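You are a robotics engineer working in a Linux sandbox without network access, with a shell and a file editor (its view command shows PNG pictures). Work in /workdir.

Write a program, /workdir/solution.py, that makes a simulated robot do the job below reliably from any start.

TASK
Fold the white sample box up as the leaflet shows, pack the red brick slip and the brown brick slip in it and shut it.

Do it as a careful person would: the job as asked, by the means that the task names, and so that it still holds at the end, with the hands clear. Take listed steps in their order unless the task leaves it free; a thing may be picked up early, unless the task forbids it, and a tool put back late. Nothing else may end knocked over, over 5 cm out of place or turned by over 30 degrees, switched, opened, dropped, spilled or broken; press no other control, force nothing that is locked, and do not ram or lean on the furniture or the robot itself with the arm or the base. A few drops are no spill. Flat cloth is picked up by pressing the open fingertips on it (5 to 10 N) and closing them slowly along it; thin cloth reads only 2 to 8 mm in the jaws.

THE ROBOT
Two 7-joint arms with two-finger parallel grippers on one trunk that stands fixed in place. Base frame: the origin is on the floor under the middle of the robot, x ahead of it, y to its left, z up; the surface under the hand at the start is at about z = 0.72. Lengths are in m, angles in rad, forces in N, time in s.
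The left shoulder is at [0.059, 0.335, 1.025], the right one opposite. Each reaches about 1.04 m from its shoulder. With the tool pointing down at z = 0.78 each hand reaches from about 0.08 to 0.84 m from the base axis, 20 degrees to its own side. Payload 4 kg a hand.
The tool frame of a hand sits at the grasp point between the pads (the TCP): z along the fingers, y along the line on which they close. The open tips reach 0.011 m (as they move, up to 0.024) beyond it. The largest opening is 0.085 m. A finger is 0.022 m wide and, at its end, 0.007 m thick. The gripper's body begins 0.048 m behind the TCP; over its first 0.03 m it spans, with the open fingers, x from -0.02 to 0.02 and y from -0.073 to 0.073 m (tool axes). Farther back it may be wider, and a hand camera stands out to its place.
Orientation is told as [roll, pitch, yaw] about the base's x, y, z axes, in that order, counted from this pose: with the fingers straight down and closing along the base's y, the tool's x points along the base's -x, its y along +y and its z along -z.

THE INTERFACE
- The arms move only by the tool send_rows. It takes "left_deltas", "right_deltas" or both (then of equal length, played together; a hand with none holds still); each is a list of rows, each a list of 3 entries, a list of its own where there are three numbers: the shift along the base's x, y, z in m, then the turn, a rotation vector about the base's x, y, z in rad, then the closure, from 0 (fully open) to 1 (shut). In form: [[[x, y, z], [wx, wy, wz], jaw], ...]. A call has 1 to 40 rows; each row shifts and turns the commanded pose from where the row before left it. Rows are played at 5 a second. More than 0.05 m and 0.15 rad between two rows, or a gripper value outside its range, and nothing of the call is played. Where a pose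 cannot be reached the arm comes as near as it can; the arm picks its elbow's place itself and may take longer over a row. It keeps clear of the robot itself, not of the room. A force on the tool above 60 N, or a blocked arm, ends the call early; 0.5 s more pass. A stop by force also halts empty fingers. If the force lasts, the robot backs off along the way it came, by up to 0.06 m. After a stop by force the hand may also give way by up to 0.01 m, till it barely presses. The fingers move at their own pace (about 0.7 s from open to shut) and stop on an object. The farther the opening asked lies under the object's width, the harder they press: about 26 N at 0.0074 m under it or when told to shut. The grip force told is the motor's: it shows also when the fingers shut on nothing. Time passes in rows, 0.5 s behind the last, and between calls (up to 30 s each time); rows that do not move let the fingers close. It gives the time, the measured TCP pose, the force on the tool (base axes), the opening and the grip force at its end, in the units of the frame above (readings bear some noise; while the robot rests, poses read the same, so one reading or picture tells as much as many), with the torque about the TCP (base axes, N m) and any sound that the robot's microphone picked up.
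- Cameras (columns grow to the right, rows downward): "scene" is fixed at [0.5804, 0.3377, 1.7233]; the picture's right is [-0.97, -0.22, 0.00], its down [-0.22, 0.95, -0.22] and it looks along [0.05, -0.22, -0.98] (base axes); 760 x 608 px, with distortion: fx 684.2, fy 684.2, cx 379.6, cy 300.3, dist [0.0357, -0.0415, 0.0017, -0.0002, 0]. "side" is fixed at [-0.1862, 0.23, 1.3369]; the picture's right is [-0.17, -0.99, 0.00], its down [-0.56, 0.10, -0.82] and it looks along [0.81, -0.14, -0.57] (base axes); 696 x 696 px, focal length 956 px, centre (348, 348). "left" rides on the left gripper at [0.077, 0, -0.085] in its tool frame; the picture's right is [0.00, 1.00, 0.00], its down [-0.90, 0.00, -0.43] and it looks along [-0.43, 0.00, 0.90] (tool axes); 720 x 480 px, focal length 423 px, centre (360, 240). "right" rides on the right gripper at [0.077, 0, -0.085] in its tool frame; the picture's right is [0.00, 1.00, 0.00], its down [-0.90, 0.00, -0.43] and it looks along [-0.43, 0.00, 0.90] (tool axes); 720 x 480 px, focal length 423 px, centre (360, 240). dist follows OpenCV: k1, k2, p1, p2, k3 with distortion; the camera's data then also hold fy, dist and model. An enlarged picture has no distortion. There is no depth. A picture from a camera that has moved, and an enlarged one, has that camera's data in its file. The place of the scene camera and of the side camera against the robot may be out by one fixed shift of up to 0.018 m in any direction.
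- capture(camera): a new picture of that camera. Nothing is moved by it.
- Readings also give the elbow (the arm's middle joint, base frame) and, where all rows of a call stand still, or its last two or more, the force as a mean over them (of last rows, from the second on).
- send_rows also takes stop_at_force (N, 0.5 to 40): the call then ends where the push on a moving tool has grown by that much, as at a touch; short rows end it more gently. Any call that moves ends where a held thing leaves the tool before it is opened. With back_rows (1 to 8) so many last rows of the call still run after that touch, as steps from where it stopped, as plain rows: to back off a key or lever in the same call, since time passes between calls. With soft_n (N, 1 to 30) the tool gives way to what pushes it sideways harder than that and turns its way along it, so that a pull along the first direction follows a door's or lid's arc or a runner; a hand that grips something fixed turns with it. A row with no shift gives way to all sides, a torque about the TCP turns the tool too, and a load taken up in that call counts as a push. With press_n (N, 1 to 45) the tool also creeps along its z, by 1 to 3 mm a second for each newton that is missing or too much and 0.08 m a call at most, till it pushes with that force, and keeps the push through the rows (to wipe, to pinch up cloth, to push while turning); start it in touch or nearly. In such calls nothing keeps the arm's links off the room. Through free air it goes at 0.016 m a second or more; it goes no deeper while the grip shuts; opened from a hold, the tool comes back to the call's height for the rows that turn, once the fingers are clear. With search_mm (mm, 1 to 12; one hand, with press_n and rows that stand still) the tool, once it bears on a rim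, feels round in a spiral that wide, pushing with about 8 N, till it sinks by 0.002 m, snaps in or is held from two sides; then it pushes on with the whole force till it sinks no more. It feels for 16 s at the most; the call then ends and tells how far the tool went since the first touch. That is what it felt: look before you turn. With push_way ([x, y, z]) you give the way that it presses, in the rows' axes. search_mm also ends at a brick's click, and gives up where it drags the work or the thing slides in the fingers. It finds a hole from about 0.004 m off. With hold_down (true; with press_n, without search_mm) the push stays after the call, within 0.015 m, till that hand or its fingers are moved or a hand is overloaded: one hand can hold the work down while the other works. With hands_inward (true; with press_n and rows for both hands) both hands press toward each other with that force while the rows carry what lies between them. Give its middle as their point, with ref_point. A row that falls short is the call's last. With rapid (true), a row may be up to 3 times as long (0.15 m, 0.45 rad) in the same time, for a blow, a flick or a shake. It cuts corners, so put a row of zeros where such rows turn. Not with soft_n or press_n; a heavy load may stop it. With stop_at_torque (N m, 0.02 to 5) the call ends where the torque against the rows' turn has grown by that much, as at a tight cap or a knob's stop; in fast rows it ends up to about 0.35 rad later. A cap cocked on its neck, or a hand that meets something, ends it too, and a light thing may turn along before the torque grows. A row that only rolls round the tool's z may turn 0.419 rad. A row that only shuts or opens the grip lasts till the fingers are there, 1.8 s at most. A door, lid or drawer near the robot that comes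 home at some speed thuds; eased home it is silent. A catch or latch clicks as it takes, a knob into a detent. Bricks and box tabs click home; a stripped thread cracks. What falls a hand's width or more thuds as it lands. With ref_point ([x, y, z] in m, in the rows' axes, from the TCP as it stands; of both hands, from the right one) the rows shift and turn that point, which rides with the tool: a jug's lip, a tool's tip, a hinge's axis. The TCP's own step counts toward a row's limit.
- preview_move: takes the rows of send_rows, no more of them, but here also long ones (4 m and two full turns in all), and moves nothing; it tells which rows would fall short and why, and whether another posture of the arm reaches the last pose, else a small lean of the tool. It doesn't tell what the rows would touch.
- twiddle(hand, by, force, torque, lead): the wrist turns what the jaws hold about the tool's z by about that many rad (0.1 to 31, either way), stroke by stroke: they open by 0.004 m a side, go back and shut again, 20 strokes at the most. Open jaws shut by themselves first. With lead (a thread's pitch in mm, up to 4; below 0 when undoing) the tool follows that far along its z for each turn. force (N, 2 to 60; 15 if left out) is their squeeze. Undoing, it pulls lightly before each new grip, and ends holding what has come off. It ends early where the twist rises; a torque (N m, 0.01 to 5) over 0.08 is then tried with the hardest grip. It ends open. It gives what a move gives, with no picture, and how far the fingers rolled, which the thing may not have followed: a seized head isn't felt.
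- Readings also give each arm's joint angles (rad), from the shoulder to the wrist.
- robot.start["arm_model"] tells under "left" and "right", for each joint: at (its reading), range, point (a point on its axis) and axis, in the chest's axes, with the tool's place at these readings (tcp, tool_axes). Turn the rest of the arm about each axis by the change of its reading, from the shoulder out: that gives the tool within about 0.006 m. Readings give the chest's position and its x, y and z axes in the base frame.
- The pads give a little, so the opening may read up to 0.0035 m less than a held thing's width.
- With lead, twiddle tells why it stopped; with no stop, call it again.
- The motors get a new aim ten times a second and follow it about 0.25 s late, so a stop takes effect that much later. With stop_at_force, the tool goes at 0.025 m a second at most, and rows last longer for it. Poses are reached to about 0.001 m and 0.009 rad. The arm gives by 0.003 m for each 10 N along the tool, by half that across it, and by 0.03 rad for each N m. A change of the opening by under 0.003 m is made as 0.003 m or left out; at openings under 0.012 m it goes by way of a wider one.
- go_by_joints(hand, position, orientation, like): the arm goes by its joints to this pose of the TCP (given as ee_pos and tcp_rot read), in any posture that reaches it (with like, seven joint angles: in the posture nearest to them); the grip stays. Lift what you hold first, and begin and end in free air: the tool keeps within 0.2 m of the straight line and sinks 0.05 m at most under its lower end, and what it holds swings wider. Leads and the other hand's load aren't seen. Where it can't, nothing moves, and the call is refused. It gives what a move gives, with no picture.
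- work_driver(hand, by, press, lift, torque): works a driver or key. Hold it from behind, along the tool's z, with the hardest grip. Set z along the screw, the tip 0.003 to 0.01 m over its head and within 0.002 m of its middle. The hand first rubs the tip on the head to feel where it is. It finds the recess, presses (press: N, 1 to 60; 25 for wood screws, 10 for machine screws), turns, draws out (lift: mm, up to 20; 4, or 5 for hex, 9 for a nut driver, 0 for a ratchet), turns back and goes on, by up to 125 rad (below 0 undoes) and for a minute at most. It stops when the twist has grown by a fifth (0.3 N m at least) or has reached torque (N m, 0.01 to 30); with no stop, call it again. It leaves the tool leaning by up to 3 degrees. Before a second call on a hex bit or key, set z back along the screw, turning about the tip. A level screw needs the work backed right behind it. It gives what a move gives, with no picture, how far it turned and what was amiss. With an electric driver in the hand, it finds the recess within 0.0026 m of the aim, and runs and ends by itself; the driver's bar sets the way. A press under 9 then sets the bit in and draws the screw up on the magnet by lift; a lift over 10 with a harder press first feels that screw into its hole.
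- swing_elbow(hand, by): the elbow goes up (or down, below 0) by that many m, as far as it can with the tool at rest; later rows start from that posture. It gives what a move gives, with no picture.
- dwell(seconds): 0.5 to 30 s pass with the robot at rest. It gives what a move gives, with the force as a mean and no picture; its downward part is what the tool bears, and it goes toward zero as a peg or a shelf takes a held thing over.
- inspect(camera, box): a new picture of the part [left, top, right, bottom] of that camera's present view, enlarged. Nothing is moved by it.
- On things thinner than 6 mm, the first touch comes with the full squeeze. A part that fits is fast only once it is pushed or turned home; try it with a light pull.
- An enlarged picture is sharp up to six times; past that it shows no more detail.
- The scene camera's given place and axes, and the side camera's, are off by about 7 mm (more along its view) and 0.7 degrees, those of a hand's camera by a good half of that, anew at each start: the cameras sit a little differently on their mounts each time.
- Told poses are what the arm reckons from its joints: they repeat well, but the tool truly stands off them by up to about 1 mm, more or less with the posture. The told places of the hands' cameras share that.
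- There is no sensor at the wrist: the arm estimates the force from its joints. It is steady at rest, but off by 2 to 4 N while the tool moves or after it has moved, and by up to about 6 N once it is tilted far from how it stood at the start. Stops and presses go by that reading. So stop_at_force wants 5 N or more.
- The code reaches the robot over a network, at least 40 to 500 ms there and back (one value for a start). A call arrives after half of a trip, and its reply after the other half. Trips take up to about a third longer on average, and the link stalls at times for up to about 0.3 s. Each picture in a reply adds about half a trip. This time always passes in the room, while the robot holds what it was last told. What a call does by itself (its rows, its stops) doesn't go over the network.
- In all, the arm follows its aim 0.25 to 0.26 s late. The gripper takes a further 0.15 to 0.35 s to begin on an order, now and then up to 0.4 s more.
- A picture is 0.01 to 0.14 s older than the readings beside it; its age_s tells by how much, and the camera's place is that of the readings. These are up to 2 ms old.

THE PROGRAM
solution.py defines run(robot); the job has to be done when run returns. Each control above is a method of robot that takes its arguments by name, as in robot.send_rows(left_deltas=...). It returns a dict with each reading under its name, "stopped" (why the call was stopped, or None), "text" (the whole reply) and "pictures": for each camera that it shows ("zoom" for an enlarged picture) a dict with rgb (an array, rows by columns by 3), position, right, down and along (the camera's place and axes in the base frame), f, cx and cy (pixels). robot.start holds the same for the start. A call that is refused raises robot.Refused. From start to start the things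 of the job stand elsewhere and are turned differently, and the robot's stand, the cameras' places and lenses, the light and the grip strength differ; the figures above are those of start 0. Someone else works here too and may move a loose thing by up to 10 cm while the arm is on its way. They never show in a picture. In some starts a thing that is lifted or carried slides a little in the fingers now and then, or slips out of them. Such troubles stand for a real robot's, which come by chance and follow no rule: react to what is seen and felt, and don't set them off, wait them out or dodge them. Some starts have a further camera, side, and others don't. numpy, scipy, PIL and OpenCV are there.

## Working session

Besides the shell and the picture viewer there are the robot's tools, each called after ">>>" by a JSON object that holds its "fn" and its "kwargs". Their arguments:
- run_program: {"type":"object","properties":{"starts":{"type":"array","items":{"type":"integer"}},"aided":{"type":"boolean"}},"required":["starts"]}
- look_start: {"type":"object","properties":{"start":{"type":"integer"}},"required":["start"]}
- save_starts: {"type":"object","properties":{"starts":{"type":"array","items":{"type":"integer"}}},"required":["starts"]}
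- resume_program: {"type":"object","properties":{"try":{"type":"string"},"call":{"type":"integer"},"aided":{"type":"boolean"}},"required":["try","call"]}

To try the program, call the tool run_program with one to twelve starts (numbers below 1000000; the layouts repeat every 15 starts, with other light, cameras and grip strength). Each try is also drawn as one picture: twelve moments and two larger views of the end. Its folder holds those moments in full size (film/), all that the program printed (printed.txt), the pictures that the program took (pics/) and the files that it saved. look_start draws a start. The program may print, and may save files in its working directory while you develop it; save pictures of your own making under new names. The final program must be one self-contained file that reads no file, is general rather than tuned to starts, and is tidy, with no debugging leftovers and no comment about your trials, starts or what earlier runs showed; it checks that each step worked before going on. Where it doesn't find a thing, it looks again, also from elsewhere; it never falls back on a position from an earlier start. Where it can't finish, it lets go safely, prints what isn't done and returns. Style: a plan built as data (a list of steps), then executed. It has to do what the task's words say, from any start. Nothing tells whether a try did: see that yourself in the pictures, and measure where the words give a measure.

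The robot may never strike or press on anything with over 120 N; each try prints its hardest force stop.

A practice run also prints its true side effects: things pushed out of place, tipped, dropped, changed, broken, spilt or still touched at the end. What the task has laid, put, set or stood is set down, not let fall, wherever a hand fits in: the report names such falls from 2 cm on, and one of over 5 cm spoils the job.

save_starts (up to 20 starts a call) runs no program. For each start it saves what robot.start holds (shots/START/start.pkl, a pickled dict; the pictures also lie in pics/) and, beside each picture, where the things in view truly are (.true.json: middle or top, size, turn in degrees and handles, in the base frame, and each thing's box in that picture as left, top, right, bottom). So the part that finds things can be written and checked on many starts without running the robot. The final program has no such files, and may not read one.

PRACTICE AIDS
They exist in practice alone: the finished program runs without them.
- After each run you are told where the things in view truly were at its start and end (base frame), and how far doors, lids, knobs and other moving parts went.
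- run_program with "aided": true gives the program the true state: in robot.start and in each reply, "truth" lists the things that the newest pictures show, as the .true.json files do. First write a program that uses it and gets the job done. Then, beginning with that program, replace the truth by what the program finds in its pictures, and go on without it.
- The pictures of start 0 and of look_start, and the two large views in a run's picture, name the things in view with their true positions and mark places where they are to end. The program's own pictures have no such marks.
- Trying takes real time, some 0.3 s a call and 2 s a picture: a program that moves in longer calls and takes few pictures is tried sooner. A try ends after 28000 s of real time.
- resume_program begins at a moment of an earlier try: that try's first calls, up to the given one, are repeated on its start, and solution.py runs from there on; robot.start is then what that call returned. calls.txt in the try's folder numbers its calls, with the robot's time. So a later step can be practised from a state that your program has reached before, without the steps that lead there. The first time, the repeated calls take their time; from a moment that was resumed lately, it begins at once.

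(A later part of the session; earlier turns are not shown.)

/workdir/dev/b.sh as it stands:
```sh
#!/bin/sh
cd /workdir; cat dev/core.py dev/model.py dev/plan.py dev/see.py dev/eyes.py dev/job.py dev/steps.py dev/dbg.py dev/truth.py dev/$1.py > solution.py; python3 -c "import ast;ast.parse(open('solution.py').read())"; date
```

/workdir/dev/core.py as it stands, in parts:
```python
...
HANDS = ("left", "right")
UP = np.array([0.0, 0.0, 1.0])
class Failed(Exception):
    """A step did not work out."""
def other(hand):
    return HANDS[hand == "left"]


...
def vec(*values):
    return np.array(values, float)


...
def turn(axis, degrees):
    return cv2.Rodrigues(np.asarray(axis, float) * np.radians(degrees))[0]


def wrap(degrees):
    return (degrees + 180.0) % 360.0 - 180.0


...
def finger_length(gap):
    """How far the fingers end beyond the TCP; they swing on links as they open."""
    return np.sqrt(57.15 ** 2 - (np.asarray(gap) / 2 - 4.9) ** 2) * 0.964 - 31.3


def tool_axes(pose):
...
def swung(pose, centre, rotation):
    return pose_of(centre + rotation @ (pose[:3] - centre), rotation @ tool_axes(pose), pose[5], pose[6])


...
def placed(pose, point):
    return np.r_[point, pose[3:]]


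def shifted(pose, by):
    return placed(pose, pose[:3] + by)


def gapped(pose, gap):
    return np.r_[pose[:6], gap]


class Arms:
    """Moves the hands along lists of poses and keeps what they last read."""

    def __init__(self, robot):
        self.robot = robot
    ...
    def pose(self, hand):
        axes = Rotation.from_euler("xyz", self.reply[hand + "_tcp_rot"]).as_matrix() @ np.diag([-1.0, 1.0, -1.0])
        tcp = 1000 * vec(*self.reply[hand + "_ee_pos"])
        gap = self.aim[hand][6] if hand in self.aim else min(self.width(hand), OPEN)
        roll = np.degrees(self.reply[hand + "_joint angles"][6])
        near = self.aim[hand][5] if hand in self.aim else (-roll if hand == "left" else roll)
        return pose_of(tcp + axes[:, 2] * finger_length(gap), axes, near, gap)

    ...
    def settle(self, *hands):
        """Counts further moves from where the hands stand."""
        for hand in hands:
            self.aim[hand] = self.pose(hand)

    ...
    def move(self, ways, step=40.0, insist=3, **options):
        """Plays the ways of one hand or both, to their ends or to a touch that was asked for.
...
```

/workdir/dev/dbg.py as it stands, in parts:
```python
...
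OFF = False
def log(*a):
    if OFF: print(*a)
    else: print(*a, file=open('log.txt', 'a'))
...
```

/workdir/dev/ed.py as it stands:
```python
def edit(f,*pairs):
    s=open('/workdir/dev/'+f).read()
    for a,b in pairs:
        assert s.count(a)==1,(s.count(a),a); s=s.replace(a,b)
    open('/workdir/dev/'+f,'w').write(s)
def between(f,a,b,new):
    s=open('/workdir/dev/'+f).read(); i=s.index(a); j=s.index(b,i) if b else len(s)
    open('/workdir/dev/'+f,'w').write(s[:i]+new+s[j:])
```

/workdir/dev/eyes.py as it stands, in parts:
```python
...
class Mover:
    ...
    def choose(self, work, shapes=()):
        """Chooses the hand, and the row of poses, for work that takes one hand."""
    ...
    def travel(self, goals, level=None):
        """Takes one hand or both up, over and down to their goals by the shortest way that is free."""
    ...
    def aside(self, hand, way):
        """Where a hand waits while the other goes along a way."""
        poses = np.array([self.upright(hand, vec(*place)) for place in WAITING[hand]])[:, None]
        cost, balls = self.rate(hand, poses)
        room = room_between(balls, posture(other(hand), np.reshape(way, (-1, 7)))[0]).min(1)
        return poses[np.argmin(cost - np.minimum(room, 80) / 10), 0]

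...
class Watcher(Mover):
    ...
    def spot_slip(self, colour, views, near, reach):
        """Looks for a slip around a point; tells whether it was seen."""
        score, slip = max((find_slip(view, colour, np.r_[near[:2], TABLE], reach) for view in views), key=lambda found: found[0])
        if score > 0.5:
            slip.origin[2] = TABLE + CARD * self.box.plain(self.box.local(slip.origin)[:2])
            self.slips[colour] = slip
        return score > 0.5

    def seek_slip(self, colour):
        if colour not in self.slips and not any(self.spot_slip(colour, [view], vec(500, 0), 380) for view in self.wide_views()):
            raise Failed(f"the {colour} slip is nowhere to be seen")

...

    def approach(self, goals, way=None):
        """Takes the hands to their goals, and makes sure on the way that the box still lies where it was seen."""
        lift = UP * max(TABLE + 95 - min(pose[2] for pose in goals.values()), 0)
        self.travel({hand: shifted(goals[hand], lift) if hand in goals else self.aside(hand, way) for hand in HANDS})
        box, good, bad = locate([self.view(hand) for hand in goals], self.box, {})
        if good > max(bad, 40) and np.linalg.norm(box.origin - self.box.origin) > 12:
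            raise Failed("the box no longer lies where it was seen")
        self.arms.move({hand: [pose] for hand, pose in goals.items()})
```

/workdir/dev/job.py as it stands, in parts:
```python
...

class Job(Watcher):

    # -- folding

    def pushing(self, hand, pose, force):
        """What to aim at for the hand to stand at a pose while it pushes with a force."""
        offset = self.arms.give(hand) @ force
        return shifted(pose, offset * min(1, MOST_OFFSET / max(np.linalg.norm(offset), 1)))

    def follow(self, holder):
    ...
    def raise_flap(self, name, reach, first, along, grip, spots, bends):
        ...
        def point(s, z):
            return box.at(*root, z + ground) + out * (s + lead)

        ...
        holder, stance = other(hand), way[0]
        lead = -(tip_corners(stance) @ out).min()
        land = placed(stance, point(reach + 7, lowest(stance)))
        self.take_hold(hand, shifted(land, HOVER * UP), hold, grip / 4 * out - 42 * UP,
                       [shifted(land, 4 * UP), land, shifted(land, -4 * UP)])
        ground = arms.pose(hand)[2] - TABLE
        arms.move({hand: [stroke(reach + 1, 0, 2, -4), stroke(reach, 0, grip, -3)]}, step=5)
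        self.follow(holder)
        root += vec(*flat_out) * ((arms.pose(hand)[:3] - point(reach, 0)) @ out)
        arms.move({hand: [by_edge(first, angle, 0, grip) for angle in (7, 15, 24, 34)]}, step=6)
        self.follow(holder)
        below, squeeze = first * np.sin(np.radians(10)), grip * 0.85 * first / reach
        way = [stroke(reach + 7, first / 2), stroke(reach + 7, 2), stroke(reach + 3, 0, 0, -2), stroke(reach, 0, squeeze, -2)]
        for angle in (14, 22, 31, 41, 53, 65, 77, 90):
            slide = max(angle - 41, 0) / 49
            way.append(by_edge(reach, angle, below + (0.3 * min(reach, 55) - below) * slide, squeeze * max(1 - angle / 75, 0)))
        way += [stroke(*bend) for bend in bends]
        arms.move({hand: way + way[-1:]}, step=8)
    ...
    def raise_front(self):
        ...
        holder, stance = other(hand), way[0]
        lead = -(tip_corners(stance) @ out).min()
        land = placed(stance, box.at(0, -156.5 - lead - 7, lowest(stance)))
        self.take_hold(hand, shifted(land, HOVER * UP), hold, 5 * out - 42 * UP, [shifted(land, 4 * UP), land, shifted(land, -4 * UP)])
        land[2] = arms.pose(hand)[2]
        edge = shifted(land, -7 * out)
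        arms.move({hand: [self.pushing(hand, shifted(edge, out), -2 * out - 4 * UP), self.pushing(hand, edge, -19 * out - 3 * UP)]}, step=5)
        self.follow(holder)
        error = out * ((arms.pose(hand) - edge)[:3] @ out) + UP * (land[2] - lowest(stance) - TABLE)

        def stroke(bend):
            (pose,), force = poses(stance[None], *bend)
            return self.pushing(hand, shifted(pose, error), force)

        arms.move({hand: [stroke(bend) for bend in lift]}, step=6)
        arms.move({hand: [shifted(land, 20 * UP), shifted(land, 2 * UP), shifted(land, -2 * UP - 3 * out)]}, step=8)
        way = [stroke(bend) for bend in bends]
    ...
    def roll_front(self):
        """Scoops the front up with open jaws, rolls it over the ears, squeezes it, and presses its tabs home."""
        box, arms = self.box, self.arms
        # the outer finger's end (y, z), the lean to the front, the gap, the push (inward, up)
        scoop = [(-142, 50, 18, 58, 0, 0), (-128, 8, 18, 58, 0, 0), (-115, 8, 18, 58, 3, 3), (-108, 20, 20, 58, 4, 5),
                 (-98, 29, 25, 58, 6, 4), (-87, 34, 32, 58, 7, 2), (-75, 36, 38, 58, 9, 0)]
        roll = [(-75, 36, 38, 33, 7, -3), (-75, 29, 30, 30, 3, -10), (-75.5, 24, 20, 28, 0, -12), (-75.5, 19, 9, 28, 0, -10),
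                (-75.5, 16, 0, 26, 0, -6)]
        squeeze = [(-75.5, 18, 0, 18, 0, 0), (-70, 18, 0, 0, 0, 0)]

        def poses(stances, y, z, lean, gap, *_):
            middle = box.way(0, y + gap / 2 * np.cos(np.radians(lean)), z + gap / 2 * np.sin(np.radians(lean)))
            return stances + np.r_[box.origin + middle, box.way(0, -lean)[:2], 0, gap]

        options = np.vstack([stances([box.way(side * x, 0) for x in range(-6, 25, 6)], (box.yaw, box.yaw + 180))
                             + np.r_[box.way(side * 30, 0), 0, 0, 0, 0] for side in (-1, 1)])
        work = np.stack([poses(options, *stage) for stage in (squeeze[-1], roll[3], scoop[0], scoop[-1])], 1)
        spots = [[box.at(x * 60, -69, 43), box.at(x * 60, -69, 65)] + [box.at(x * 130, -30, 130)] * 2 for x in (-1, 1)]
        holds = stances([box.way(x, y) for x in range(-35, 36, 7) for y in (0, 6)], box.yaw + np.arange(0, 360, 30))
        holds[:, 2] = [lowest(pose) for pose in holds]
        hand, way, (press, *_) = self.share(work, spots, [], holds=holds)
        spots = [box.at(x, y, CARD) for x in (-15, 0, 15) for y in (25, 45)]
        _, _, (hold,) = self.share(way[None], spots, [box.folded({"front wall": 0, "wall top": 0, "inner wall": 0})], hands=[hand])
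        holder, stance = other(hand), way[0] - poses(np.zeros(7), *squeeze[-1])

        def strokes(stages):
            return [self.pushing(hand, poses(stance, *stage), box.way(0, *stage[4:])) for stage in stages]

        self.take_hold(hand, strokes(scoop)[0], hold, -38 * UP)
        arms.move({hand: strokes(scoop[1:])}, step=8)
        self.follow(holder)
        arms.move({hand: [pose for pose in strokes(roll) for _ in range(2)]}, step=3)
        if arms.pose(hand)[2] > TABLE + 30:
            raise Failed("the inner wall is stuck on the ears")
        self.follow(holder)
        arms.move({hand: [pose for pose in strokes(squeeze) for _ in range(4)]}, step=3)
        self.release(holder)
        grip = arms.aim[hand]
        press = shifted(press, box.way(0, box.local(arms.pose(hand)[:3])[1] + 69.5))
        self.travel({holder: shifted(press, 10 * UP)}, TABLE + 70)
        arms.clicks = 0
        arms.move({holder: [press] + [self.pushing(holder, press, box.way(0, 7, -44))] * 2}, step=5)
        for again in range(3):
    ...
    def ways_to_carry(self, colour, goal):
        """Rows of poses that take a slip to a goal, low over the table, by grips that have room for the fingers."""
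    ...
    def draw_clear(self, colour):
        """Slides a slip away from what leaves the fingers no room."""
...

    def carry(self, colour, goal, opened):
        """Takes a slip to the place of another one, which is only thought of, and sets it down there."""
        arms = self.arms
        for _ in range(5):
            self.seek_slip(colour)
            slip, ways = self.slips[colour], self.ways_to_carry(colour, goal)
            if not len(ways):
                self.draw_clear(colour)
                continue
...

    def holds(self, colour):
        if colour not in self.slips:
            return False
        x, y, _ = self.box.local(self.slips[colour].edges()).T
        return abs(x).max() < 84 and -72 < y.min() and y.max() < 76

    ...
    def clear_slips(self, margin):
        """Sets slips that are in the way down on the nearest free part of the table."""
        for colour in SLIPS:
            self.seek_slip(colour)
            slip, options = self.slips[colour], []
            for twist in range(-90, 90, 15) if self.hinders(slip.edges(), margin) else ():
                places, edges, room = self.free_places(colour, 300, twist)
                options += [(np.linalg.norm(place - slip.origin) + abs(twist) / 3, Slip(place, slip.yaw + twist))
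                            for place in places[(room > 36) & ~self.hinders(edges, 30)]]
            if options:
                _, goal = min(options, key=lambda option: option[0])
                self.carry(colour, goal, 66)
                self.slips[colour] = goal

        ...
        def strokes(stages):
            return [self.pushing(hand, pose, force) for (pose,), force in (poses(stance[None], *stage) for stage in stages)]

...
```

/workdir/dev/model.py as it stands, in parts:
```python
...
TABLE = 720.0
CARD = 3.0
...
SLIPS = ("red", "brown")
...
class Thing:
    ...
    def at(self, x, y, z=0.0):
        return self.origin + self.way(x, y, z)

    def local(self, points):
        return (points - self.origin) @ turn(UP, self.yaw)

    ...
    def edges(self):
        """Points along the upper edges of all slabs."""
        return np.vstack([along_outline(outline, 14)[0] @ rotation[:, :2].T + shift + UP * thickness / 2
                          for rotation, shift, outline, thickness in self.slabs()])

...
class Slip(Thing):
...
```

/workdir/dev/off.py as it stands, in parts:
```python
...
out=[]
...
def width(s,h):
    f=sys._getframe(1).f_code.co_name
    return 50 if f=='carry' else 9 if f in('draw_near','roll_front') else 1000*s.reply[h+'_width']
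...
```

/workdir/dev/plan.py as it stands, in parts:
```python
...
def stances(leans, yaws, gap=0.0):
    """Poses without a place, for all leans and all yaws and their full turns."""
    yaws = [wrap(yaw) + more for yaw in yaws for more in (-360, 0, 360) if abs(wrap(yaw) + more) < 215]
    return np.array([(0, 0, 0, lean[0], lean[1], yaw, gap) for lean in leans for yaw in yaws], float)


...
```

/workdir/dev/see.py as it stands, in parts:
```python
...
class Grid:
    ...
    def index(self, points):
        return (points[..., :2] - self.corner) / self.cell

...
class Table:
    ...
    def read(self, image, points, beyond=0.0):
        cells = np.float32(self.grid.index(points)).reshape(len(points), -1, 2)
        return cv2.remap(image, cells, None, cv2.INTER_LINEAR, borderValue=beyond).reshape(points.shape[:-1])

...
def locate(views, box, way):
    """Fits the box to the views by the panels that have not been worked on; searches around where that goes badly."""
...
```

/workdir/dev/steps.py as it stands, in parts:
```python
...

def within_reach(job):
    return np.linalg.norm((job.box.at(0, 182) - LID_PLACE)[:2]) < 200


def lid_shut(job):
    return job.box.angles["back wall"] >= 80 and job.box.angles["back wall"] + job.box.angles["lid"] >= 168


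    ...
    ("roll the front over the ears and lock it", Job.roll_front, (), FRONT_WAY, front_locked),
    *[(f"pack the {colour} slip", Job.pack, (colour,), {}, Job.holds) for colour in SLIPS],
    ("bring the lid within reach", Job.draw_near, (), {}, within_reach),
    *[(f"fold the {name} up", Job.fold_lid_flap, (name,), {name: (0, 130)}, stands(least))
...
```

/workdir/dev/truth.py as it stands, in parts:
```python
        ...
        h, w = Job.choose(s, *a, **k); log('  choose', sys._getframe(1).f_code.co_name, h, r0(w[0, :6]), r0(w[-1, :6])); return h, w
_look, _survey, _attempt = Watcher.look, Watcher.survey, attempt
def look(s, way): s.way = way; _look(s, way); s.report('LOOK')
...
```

```bash
cd /workdir; for s in 1 8; do awk '/== roll the front/{f=1} /== pack the red/{f=0} f' runs/063_start$s/log.txt | cut -c1-200; done; head -20 runs/063_start1/log.txt | cut -c1-200;  awk '/== shut the lid/{f=1} f' runs/063_start1/log.txt | cut -c1-200
```

```text
== roll the front over the ears and lock it (call 104)
  share right [30,-70,18] [1,-6,-76] hold [-60,-69,49] [-1,29,74] room 36
  share right [30,-70,18] [1,-6,-76] hold [-15,45,5] [10,6,90] room 47
 #105 t=231 travel:915 l[-16,45,94] F[-2,1,1] w0 r[30,-114,137] F[2,-1,-1] w58 room 89 
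 #108 t=232 approach:1047 l[-16,45,17] F[0,1,-2] w0 r[30,-114,59] F[1,0,-0] w58  
 #109 t=234 take_hold:1085 l[-15,45,4] F[1,1,37] w0 r[29,-115,59] F[1,-1,-0] w58  
 #110 t=238 roll_front:1295 l[-15,45,4] F[1,2,37] w0 r[30,-50,57] F[2,-7,-0] w59  rs=81 ls=81 rfe=105 lfe=104 fw=92 wt=60
 #111 t=244 roll_front:1297 l[-15,45,4] F[1,1,37] w0 r[31,-64,13] F[1,2,3] w26  rs=90 ls=90 rfe=90 lfe=90 fw=88 wt=97 iw=53
 #112 t=246 roll_front:1301 l[-16,44,4] F[1,0,38] w0 r[29,-69,16] F[1,5,-5] w18  wt=84 iw=79 X=569
 #113 t=248 release:1092 l[-15,44,15] F[0,2,-1] w0 r[30,-69,19] F[2,0,0] w16  wt=81 iw=86 bw=2
 #114 t=250 travel:915 l[-59,-68,60] F[-1,0,1] w0 r[30,-69,19] F[2,-2,2] w16 room 22 wt=78 iw=89
 #115 t=252 roll_front:1307 l[-61,-65,43] F[2,0,28] w0 r[30,-69,17] F[1,-2,-5] w16  rs=88 ls=88
 #116 t=254 roll_front:1312 l[-60,-65,43] F[4,1,27] w0 r[31,-69,14] F[3,-4,30] w16  bw=-0
 #117 t=258 roll_front:1311 l[-60,-64,43] F[3,1,29] w0 r[30,-71,18] F[-1,-2,-0] w9  fw=90 wt=72 iw=108
  [118] heard: click, click
 #118 t=260 roll_front:1312 l[-60,-64,41] F[4,1,24] w0 r[30,-71,16] F[2,-5,33] w10  wt=89 iw=92 Y=20
 #119 t=262 roll_front:1317 l[-59,-68,95] F[-1,0,-1] w0 r[29,-71,61] F[0,-1,-1] w26  iw=89
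 #120 t=266 travel:915 l[-93,82,210] F[-1,1,1] w0 r[92,-210,210] F[0,-1,1] w0 room 37 
LOOK t=266 box[569,20,-76] err[0.4,-0.1] -0.0 rs=89-1 ls=89-1 rfe=90+0 lfe=90+0 fw=89-1 wt=90-16 iw=89-14 red[-78,-210] e2 brown[46,-253] e1
== roll the front over the ears and lock it (call 106)
  share right [30,-70,18] [2,-6,-68] hold [-60,-69,49] [-5,28,82] room 36
  share right [30,-70,18] [2,-6,-68] hold [0,45,5] [10,6,90] room 38
 #107 t=242 travel:915 l[0,44,95] F[0,0,1] w0 r[30,-114,136] F[0,0,0] w58 room 87 
 #110 t=243 approach:1047 l[0,44,18] F[-1,0,0] w0 r[30,-114,60] F[-1,0,-0] w58  
 #111 t=245 take_hold:1085 l[0,45,4] F[2,0,36] w0 r[29,-115,59] F[-1,0,-0] w58  
 #112 t=249 roll_front:1295 l[0,45,4] F[2,1,36] w0 r[30,-50,56] F[-1,-10,1] w60  rs=81 ls=77 rfe=118 lfe=105 fw=94
 #113 t=256 roll_front:1297 l[0,45,4] F[3,2,35] w0 r[30,-62,28] F[1,-9,24] w32  ls=82 rfe=91 lfe=91 fw=91 wt=18 iw=117
 #114 t=258 roll_front:1301 l[0,45,4] F[2,1,36] w0 r[30,-68,28] F[2,-4,14] w18  rs=84 ls=84 wt=26 iw=120
 #115 t=260 release:1092 l[0,44,15] F[1,0,1] w0 r[30,-67,28] F[1,-3,12] w17  wt=24 iw=125 X=600 Y=120
 #116 t=262 travel:915 l[-60,-66,60] F[2,0,2] w0 r[30,-67,28] F[0,-3,12] w16 room 20 
 #117 t=265 roll_front:1307 l[-61,-62,45] F[7,0,32] w0 r[30,-69,26] F[0,-3,10] w13  wt=38
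  [118] heard: click, click
 #118 t=267 roll_front:1312 l[-62,-59,39] F[7,5,21] w0 r[29,-71,16] F[0,-5,32] w10  rs=89 ls=88 wt=82 iw=98
 #119 t=270 roll_front:1317 l[-60,-66,94] F[0,-1,-0] w0 r[29,-71,61] F[-1,0,-1] w26  wt=80
 #120 t=273 travel:915 l[-83,66,210] F[0,0,-0] w0 r[59,-250,210] F[0,0,1] w0 room 38 
LOOK t=273 box[599,121,-68] err[0.5,1.0] 0.3 rs=89-1 ls=89-1 rfe=90+0 lfe=90+0 fw=89+0 wt=80-17 iw=98-19 brown[212,-170] e1 red[50,-266] e2
== find the things (call 0)
 #3 t=12 travel:915 l[-114,82,235] F[-2,1,-0] w0 r[87,-153,236] F[1,-1,0] w0 room 31 X=573 Y=22 A=-76
 #6 t=19 travel:915 l[-107,112,191] F[0,0,1] w0 r[127,22,189] F[2,-3,1] w0 room 100 
 #9 t=22 travel:915 l[-136,-5,60] F[-2,2,-0] w0 r[78,-182,60] F[3,0,-0] w0 room 110 
SURVEY t=22 box[573,22,-76] err[-0.6,-2.3] -0.1  red[-77,-213] e2 brown[47,-254] e2
  cams scene[-0.2,-0.0,-0.1,-0.4,13.1,-22.8] right[-0.3,-0.2,-0.6,2.9,-1.1,2.0] left[-0.6,-0.0,0.1,3.9,-1.4,0.8] side[0.0,0.0,0.0,0.0,0.0,0.0]
== fold the left side up (call 11)
  choose slide left [590,27,723,0,0,-30] [590,19,723,0,0,-30]
 #12 t=27 travel:915 l[0,20,95] F[0,0,2] w0 r[323,-162,291] F[1,-1,-1] w0 room 25 
 #14 t=28 approach:1047 l[0,20,15] F[-1,1,-0] w0 r[322,-162,290] F[1,0,-1] w0  
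 #15 t=32 slide:1332 l[7,18,15] F[0,-1,-1] w0 r[322,-162,290] F[1,0,-1] w0  Y=16
 #16 t=35 travel:915 l[-136,-16,211] F[-1,2,1] w0 r[107,-77,210] F[3,-3,0] w0 room 29 
LOOK t=35 box[573,16,-76] err[-0.1,-1.7] -0.1  red[-83,-212] e2 brown[41,-254] e2
  share left [-140,0,2] [0,1,104] hold [25,0,10] [16,-28,-30] room 37
 #19 t=39 travel:915 l[-139,-1,96] F[0,0,-0] w0 r[25,0,104] F[2,1,2] w0 room 102 
 #22 t=41 approach:1047 l[-139,0,13] F[-2,0,2] w0 r[25,0,22] F[2,0,2] w0  
 #23 t=43 take_hold:1085 l[-140,0,1] F[-3,-2,9] w0 r[25,0,7] F[5,2,40] w0  
 #24 t=44 raise_flap:1126 l[-131,-1,1] F[-16,1,4] w0 r[25,0,7] F[5,2,40] w0  
 #25 t=46 raise_flap:1129 l[-124,-2,22] F[-19,3,5] w0 r[26,0,7] F[6,2,41] w0  ls=33
 #26 t=53 raise_flap:1137 l[-64,-1,12] F[-10,2,26] w0 r[25,0,7] F[6,2,40] w0  ls=161 lfe=-77 lbe=-77
== shut the lid (call 206)
  share left [30,258,17] [-2,9,18] hold [-45,-74,45] [-31,7,194] room 31
 #207 t=442 travel:915 l[29,272,96] F[-1,0,0] w0 r[-45,-75,134] F[1,-1,-1] w0 room 45 
 #210 t=443 approach:1047 l[29,272,18] F[-2,2,4] w0 r[-45,-75,56] F[2,-2,-1] w0  
 #211 t=445 take_hold:1085 l[30,272,17] F[1,0,3] w0 r[-45,-73,42] F[1,-3,12] w0  
 #213 t=454 shut_lid:1579 l[29,25,66] F[-1,2,9] w0 r[-45,-75,42] F[1,-3,12] w0  rbe=90 bw=90 lid=68 Y=-30
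 #214 t=456 shut_lid:1580 l[29,24,63] F[-2,2,6] w0 r[-45,-77,41] F[2,-6,14] w0  lid=70 lf=92
 #215 t=457 shut_lid:1581 l[29,13,50] F[1,2,4] w0 r[-45,-77,42] F[2,-6,14] w0  lid=83 lf=95
 #216 t=460 shut_lid:1586 l[29,13,49] F[1,1,3] w0 r[-44,-147,102] F[1,-1,-0] w0  lbe=90
 #217 t=462 shut_lid:1588 l[28,-15,39] F[1,4,3] w0 r[-44,-146,102] F[1,-1,-0] w0  lid=92 lf=88
 #218 t=463 shut_lid:1589 l[28,-16,48] F[0,2,1] w0 r[-44,-146,102] F[1,-1,-0] w0  
 #219 t=464 shut_lid:1590 l[28,-16,108] F[1,-2,1] w0 r[-44,-146,102] F[1,-1,-0] w0  
 #220 t=471 travel:915 l[-119,102,210] F[0,1,-0] w0 r[138,82,210] F[0,-2,-1] w0 room 43 
LOOK t=471 box[387,-30,-72] err[-2.1,-0.7] -0.3 rbe=90-9 lbe=90-5 wt=90-16 iw=88-13 bw=90-15 lid=92+2 lf=88+2 red[-37,4] e1 brown[33,2] e5
== shut the lid (call 222)
  share right [30,-8,63] [4,-8,18] hold [-45,-74,44] [-29,-1,-164] room 46
 #223 t=484 travel:915 l[-45,-73,95] F[-1,2,-0] w0 r[30,5,103] F[1,-1,2] w0 room 35 
 #226 t=486 approach:1047 l[-46,-74,56] F[1,1,-1] w0 r[29,6,65] F[2,-1,1] w0  
 #227 t=488 take_hold:1085 l[-45,-73,42] F[1,-3,20] w0 r[30,6,63] F[1,-1,1] w0  bw=86
 #228 t=491 shut_lid:1579 l[-45,-73,42] F[1,-3,20] w0 r[31,22,62] F[1,0,2] w0  
 #229 t=493 shut_lid:1580 l[-45,-75,42] F[1,-1,22] w0 r[31,22,62] F[2,1,1] w0  
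 #230 t=495 shut_lid:1581 l[-45,-75,42] F[1,-1,22] w0 r[31,12,48] F[1,-1,2] w0  
 #231 t=497 shut_lid:1586 l[-45,-145,102] F[-1,2,0] w0 r[31,13,49] F[1,-1,2] w0  
 #232 t=499 shut_lid:1588 l[-45,-144,102] F[-2,2,0] w0 r[31,-15,39] F[2,1,4] w0  lid=94 lf=86
 #233 t=500 shut_lid:1589 l[-45,-144,102] F[-2,2,0] w0 r[31,-16,47] F[1,-1,-0] w0  
 #234 t=501 shut_lid:1590 l[-45,-144,102] F[-2,2,0] w0 r[31,-16,106] F[1,-2,-0] w0  
 #235 t=503 travel:915 l[-138,45,210] F[-1,3,1] w0 r[137,84,210] F[1,-1,0] w0 room 79 
 #238 t=512 travel:915 l[-551,275,300] F[-1,0,2] w0 r[319,6,290] F[0,-1,0] w0 room 34 
 #240 t=517 travel:915 l[-92,188,210] F[0,2,-0] w0 r[136,83,209] F[2,-2,0] w0 room 27 
 #243 t=525 travel:915 l[-559,274,301] F[-1,2,1] w0 r[311,7,290] F[1,0,2] w0 room 34 
 #245 t=531 travel:915 l[-102,158,210] F[0,0,1] w0 r[136,85,210] F[2,-2,1] w0 room 28 
LOOK t=531 box[387,-30,-72] err[1.1,0.3] -0.7 rbe=89-8 wt=90-16 iw=88-13 bw=87+7 lid=94-12 lf=85+5 red[-40,2] e2 brown[30,1] e5
!! left: []
```

```bash
cd /workdir/dev; cat ed.py; for f in job eyes steps core see; do cp $f.py ${f}_063.bak; done
python3 - <<'E'
from ed import *
edit('core.py', ('''def gapped(pose, gap):
    return np.r_[pose[:6], gap]
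''', '''def gapped(pose, gap):
    return np.r_[pose[:6], gap]


def jaws_only(pose, gap):
    """The hand stays where it is; a row that does no more than this waits for the fingers."""
    return gapped(shifted(pose, tool_axes(pose)[:, 2] * (finger_length(gap) - finger_length(pose[6]))), gap)
'''))
edit('job.py',
('''        root += vec(*flat_out) * ((arms.pose(hand)[:3] - point(reach, 0)) @ out)
''', '''        root += vec(*flat_out) * felt((arms.pose(hand)[:3] - point(reach, 0)) @ out)
'''),
('''        error = out * ((arms.pose(hand) - edge)[:3] @ out) + UP''', '''        error = out * felt((arms.pose(hand) - edge)[:3] @ out) + UP'''),
('''class Job(Watcher):
''', '''def felt(offset):
    """How far out an edge was felt from its place; a finger that got far beyond that has met none."""
    return offset if offset > -7 else 0.0


class Job(Watcher):
'''),
('''        roll = [(-75, 36, 38, 33, 7, -3), (-75, 29,''', '''        narrow = [(-75, 36, 38, 50, 7, 0), (-75, 36, 38, 42, 6, -1), (-75, 36, 38, 33, 7, -3)]
        roll = [(-75, 29,'''),
('''(squeeze[-1], roll[3], scoop[0], scoop[-1])''', '''(squeeze[-1], roll[2], scoop[0], scoop[-1])'''),
('''        arms.move({hand: [pose for pose in strokes(roll) for _ in range(2)]}, step=3)
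        if arms.pose(hand)[2] > TABLE + 30:
            raise Failed("the inner wall is stuck on the ears")
''', '''        narrowed = [arms.aim[hand]] + strokes(narrow)
        arms.move({hand: [pose for now, then in zip(narrowed, narrowed[1:]) for pose in (jaws_only(now, then[6]), then)]}, step=3)
        arms.move({hand: [pose for pose in strokes(roll) for _ in range(2)]}, step=3)
        if arms.pose(hand)[2] > TABLE + 33 or arms.width(hand) > 39:
            raise Failed("the inner wall has not come down behind the ears")
'''))
between('job.py', '    def carry(self', '    def holds(self', '''    def fetch(self, colour, goal):
        """Takes a slip to above another one, which is only thought of; gives the hand, and its pose for setting it down."""
        arms = self.arms
        for _ in range(5):
            self.seek_slip(colour)
            slip, ways = self.slips[colour], self.ways_to_carry(colour, goal)
            if not len(ways):
                self.draw_clear(colour)
                continue
            hand, way = self.choose(ways)
            self.travel({hand: shifted(way[0], 90 * UP), other(hand): self.aside(other(hand), way)})
            view = self.view(hand)
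            for name in list(self.slips):
                if not self.spot_slip(name, [view], self.slips[name].origin, 60) and name == colour:
                    del self.slips[colour]
            seen = self.slips.get(colour)
            if seen and np.linalg.norm(seen.origin - slip.origin) < 10 and abs(wrap(2 * (seen.yaw - slip.yaw))) < 16:
                break
        else:
            raise Failed(f"the {colour} slip does not lie where it was seen")
        pick, *over, put = way
        pick = swung(shifted(pick, seen.origin - slip.origin), seen.origin, turn(UP, wrap(2 * (seen.yaw - slip.yaw)) / 2))
        del self.slips[colour]
        arms.move({hand: [shifted(pick, 30 * UP)]})
        arms.move({hand: [pick, pick]}, step=10)
        arms.move({hand: [gapped(shifted(pick, -3 * UP), 0)] * 2}, insist=0)
        if abs(arms.width(hand) - Slip.WIDTH) > 4:
            raise Failed(f"the jaws missed the {colour} slip")
        arms.move({hand: [placed(arms.aim[hand], (*pick[:2], over[0][2]))] + over}, step=25, insist=0)
        if abs(arms.width(hand) - Slip.WIDTH) > 4:
            raise Failed(f"the {colour} slip has left the jaws")
        return hand, put

    def set_down(self, hand, put, opened):
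        arms = self.arms
        arms.move({hand: [placed(put, (*put[:2], arms.aim[hand][2])), shifted(put, 12 * UP)]}, step=12, insist=0)
        arms.move({hand: [shifted(put, -4 * UP)]}, step=3, stop_at_force=6)
        arms.settle(hand)
        free = gapped(shifted(arms.aim[hand], 4 * UP), opened)
        arms.move({hand: [free] * 3 + [shifted(free, 50 * UP)]}, step=15)

    def pack(self, colour):
        """Lays a slip in the box, from front to back, on the side that is free."""
        box = self.box
        beside = [box.local(slip.origin)[0] for name, slip in self.slips.items() if name != colour and self.holds(name)]
        hand, put = self.fetch(colour, Slip(box.at(-30 * np.sign(beside[0]) if beside else -30, 5, CARD), box.yaw + 90))
        if self.has_moved([hand, "scene"]):
            put = swung(shifted(put, self.box.origin - box.origin), self.box.origin, turn(UP, self.box.yaw - box.yaw))
        self.set_down(hand, put, 56)

    def push_aside(self, colour):
        """Spreads the jaws between a slip and the far side of the box, so that the fingers have room with the next one."""
        self.seek_slip(colour)
        box = self.box
        across = box.local(self.slips[colour].edges())[:, 0]
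        side = -np.copysign(1, across.mean())
        middles = np.linspace(40 + max(side * across) / 2, 33, 6)
        way = [np.r_[box.at(side * x, 5, 10), 0, 0, 0, gap] for x, gap in zip(middles, (14, 30, 40, 48, 54, 59))]
        hand, way = self.choose(stances([(0, 0)], (box.yaw + 90, box.yaw - 90))[:, None] + way)
        self.approach({hand: shifted(way[0], 45 * UP)}, way)
        self.arms.move({hand: [*way, way[-1], gapped(way[-1], 50), shifted(gapped(way[-1], 50), 45 * UP)]}, step=15)

''')
edit('job.py', ('''                self.carry(colour, goal, 66)
''', '''                self.set_down(*self.fetch(colour, goal), 66)
'''))
between('eyes.py', '    def approach(self', 'XXXX', '') if False else None
s=open('eyes.py').read(); i=s.index('    def approach(self')
open('eyes.py','w').write(s[:i]+'''    def has_moved(self, cameras):
        """Tells whether these cameras show the box elsewhere than it was seen, and goes by them if so."""
        box, good, bad = locate([self.view(name) for name in cameras if name in self.cameras], self.box, {})
        moved = good > max(bad, 40) and np.linalg.norm(box.origin - self.box.origin) > 12
        self.box = box if moved else self.box
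        return moved

    def approach(self, goals, way=None):
        """Takes the hands to their goals, and makes sure on the way that the box still lies where it was seen."""
        lift = UP * max(TABLE + 95 - min(pose[2] for pose in goals.values()), 0)
        self.travel({hand: shifted(goals[hand], lift) if hand in goals else self.aside(hand, way) for hand in HANDS})
        if self.has_moved(goals):
            raise Failed("the box no longer lies where it was seen")
        self.arms.move({hand: [pose] for hand, pose in goals.items()})
''')
edit('steps.py',
('''def within_reach(job):''', '''def packed(job, colour):
    """The slip lies in the box, roughly from front to back, and not on the other one."""
    return (job.holds(colour) and abs(wrap(2 * (job.slips[colour].yaw - job.box.yaw))) > 120
            and all(np.linalg.norm(slip.origin - job.slips[colour].origin) > 40 for name, slip in job.slips.items() if name != colour))


def lies_aside(job, colour):
    return job.holds(colour) and np.ptp(np.sign(job.box.local(job.slips[colour].edges())[:, 0])) == 0


def within_reach(job):'''),
('''    return job.box.angles["back wall"] >= 80 and job.box.angles["back wall"] + job.box.angles["lid"] >= 168
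''', '''    return job.box.angles["back wall"] + job.box.angles["lid"] >= 166
'''),
('''    *[(f"pack the {colour} slip", Job.pack, (colour,), {}, Job.holds) for colour in SLIPS],
''', '''    ("pack the red slip", Job.pack, ("red",), {}, packed),
    ("push the red slip aside", Job.push_aside, ("red",), {}, lies_aside),
    ("pack the brown slip", Job.pack, ("brown",), {}, packed),
'''))
E
cat off.py; grep -n "pack\|carry" off.py fake.py
```

```text
def edit(f,*pairs):
    s=open('/workdir/dev/'+f).read()
    for a,b in pairs:
        assert s.count(a)==1,(s.count(a),a); s=s.replace(a,b)
    open('/workdir/dev/'+f,'w').write(s)
def between(f,a,b,new):
    s=open('/workdir/dev/'+f).read(); i=s.index(a); j=s.index(b,i) if b else len(s)
    open('/workdir/dev/'+f,'w').write(s[:i]+new+s[j:])
import sys,time; sys.path.insert(0,'dev'); sys.path.insert(0,'.'); from fake import Fake
import solution as S, numpy as np
S.OFF=True; V=len(sys.argv)>2
out=[]
S.log=lambda *a:out.append(' '.join(map(str,a)))
class Off(S.Dev):
    def pushing(s,h,p,f): return p
    def view(s,n): return None
    def unwind(s): pass
    def spot_slip(s,*a): return True
    def carry(s,c,g,o):
        h=S.Job.carry(s,c,g,o); s.slips[c]=g.moved(*(s.box.way(-25,0)[:2]*(o==56 and c=='red'))); return h
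    def report(s,t): pass
    def share(s,work,spots,shapes,*a,**k):
        try: return S.Dev.share(s,work,spots,shapes,*a,**k)
        except S.Failed:
            import pickle; pickle.dump((s.box,s.table,dict(s.arms.aim),work,spots,shapes,k),open('v/share_%d.pkl'%n,'wb')); raise
    def travel(s,*a,**k):
        try: S.Job.travel(s,*a,**k)
        except S.Failed:
            out.append('  travel failed %.0f %s %s'%(s.room,{h:S.r0(np.r_[s.box.local(p[:3]),p[3:]]) for h,p in s.arms.aim.items()},{h:S.r0(np.r_[s.box.local(p[:3]),p[3:]]) for h,p in a[0].items()})); raise
        if s.room<10:
            g={**s.arms.aim}; b={h:S.posture(h,g[h]) for h in S.HANDS}
            out.append('  travel room %.0f %s; at end: between %.0f things %s ease %s'%(s.room,sys._getframe(1).f_code.co_name,S.room_between(b['left'][0],b['right'][0]),S.r0([s.room_from_things(b[h][0]) for h in S.HANDS]),S.r0([b[h][1] for h in S.HANDS])))
S.fit=lambda v,f,b,*a,**k:(b,100,0); S.locate=lambda v,b,w:(b,100,0); S.measure=lambda v,b,w:b
def width(s,h):
    f=sys._getframe(1).f_code.co_name
    return 50 if f=='carry' else 9 if f in('draw_near','roll_front') else 1000*s.reply[h+'_width']
S.Arms.width=width
def survey(s):
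    v=S.View(s.cameras['scene'],s.robot.start['pictures']['scene'],s.arms.balls('scene')); S.guess_hues(v); t=s.true_box()
    _,r=S.find_box(v,t,50,range(-6,7,3)); S.learn_hues(v,r); v.camera.error[3:]+=v.mount[0]@(t.origin-r.origin)
    s.box,s.table=t,S.Table(v,t); next(s.wide_views()); rim=t.edges(); s.overlook(rim,235); s.overlook(rim,190,True); s.overlook(rim,60)
    import glob,pickle
    for f in sorted(glob.glob('runs/*_start*/survey.pkl'))[::-1]:
        if int(f.split('start')[1].split('/')[0])%15==n%15 and int(f[5:8])>=59:
            T=pickle.load(open(f,'rb'))['table']; s.table.inside,s.table.clear=T['inside'],T['clear']; s.table.leaflet=S.Leaflet(T['leaflet']['origin'],T['leaflet']['yaw']); break
    for c in('red','brown'):
        b=s.robot.T.get(c+' brick slip',dict(centre=(.47,-.2),yaw=80)); s.slips[c]=S.Slip((1000*b['centre'][0],1000*b['centre'][1],720),b['yaw'])
    out.append('  leaf %s %.0f left %.0f'%(S.r0(t.local(s.table.leaflet.origin)[:2]),S.wrap(s.table.leaflet.yaw-t.yaw+90),s.table.read(s.table.inside,t.at(-100,0)[None])[0]+100))
S.Job.survey=survey; S.TRIES=1
S.print=lambda *a:out.append('!! '+' '.join(map(str,a)))
for n in eval(sys.argv[1]):
    t=time.time(); f=Fake(n); out.clear(); J=Off(f); left=S.execute(J,[])
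    for st in S.PLAN:
        if S.execute_steps(J,[st]):
            if 'pack' in st[0]: continue
            J.box.angles.update({k:85 for k in st[3]})
    print(n,'cpu %.0f robot %.0f'%(time.time()-t,f.r['time_s']),'end',S.r0([*J.box.at(0,182)[:2],J.box.yaw]))
    for l in out:
        if V or l.startswith(('!!','  leaf','  travel','  choose make','  choose carry')): print(l)
off.py:11:    def carry(s,c,g,o):
off.py:12:        h=S.Job.carry(s,c,g,o); s.slips[c]=g.moved(*(s.box.way(-25,0)[:2]*(o==56 and c=='red'))); return h
off.py:28:    return 50 if f=='carry' else 9 if f in('draw_near','roll_front') else 1000*s.reply[h+'_width']
off.py:47:            if 'pack' in st[0]: continue
off.py:51:        if V or l.startswith(('!!','  leaf','  travel','  choose make','  choose carry')): print(l)
```

```bash
cd /workdir/dev; python3 - <<'E'
from ed import *
edit('off.py', ('''    def carry(s,c,g,o):
        h=S.Job.carry(s,c,g,o); s.slips[c]=g.moved(*(s.box.way(-25,0)[:2]*(o==56 and c=='red'))); return h
''','''    def fetch(s,c,g):
        h=S.Job.fetch(s,c,g); s.slips[c]=g; return h
'''), ("f=='carry'", "f=='fetch'"), ("'  choose carry'", "'  choose XX'"), ("            if 'pack' in st[0]: continue\n", "            out.append('!! not done '+st[0])\n"))
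edit('truth.py', ('''_look, _survey''', '''_locate = locate
def locate(views, box, way):
    r = _locate(views, box, way); f = sys._getframe(1)
    if not OFF: log(' ~ locate', f.f_code.co_name, 'good %d bad %d shift %.1f' % (r[1], r[2], np.linalg.norm(r[0].origin - box.origin)))
    return r
_look, _survey'''))
E
cd ..; dev/b.sh e2; export OMP_NUM_THREADS=1; (python3 dev/off.py "range(8)" > v/o1.txt 2>&1 &  python3 dev/off.py "range(8,15)" > v/o2.txt 2>&1; wait); cat v/o1.txt v/o2.txt | grep -v "  leaf" | cut -c1-200
```

```text
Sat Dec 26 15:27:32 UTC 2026
0 cpu 9 robot 378 end [567,124,-33]
1 cpu 12 robot 401 end [559,29,-66]
2 cpu 10 robot 393 end [580,131,-73]
  travel room 8 roll_front; at end: between 41 things [293,141] ease [22,34]
3 cpu 11 robot 412 end [562,99,-40]
4 cpu 11 robot 419 end [572,110,-38]
5 cpu 10 robot 401 end [551,170,-58]
6 cpu 12 robot 391 end [565,117,-57]
7 cpu 9 robot 402 end [553,210,-28]
8 cpu 11 robot 408 end [570,111,-38]
  travel room 6 approach; at end: between 20 things [119,260] ease [-13,24]
9 cpu 11 robot 418 end [573,137,-57]
10 cpu 12 robot 380 end [549,107,-57]
11 cpu 10 robot 411 end [561,156,-37]
12 cpu 11 robot 397 end [585,121,-37]
13 cpu 12 robot 379 end [589,75,-92]
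14 cpu 9 robot 414 end [615,160,-42]
```

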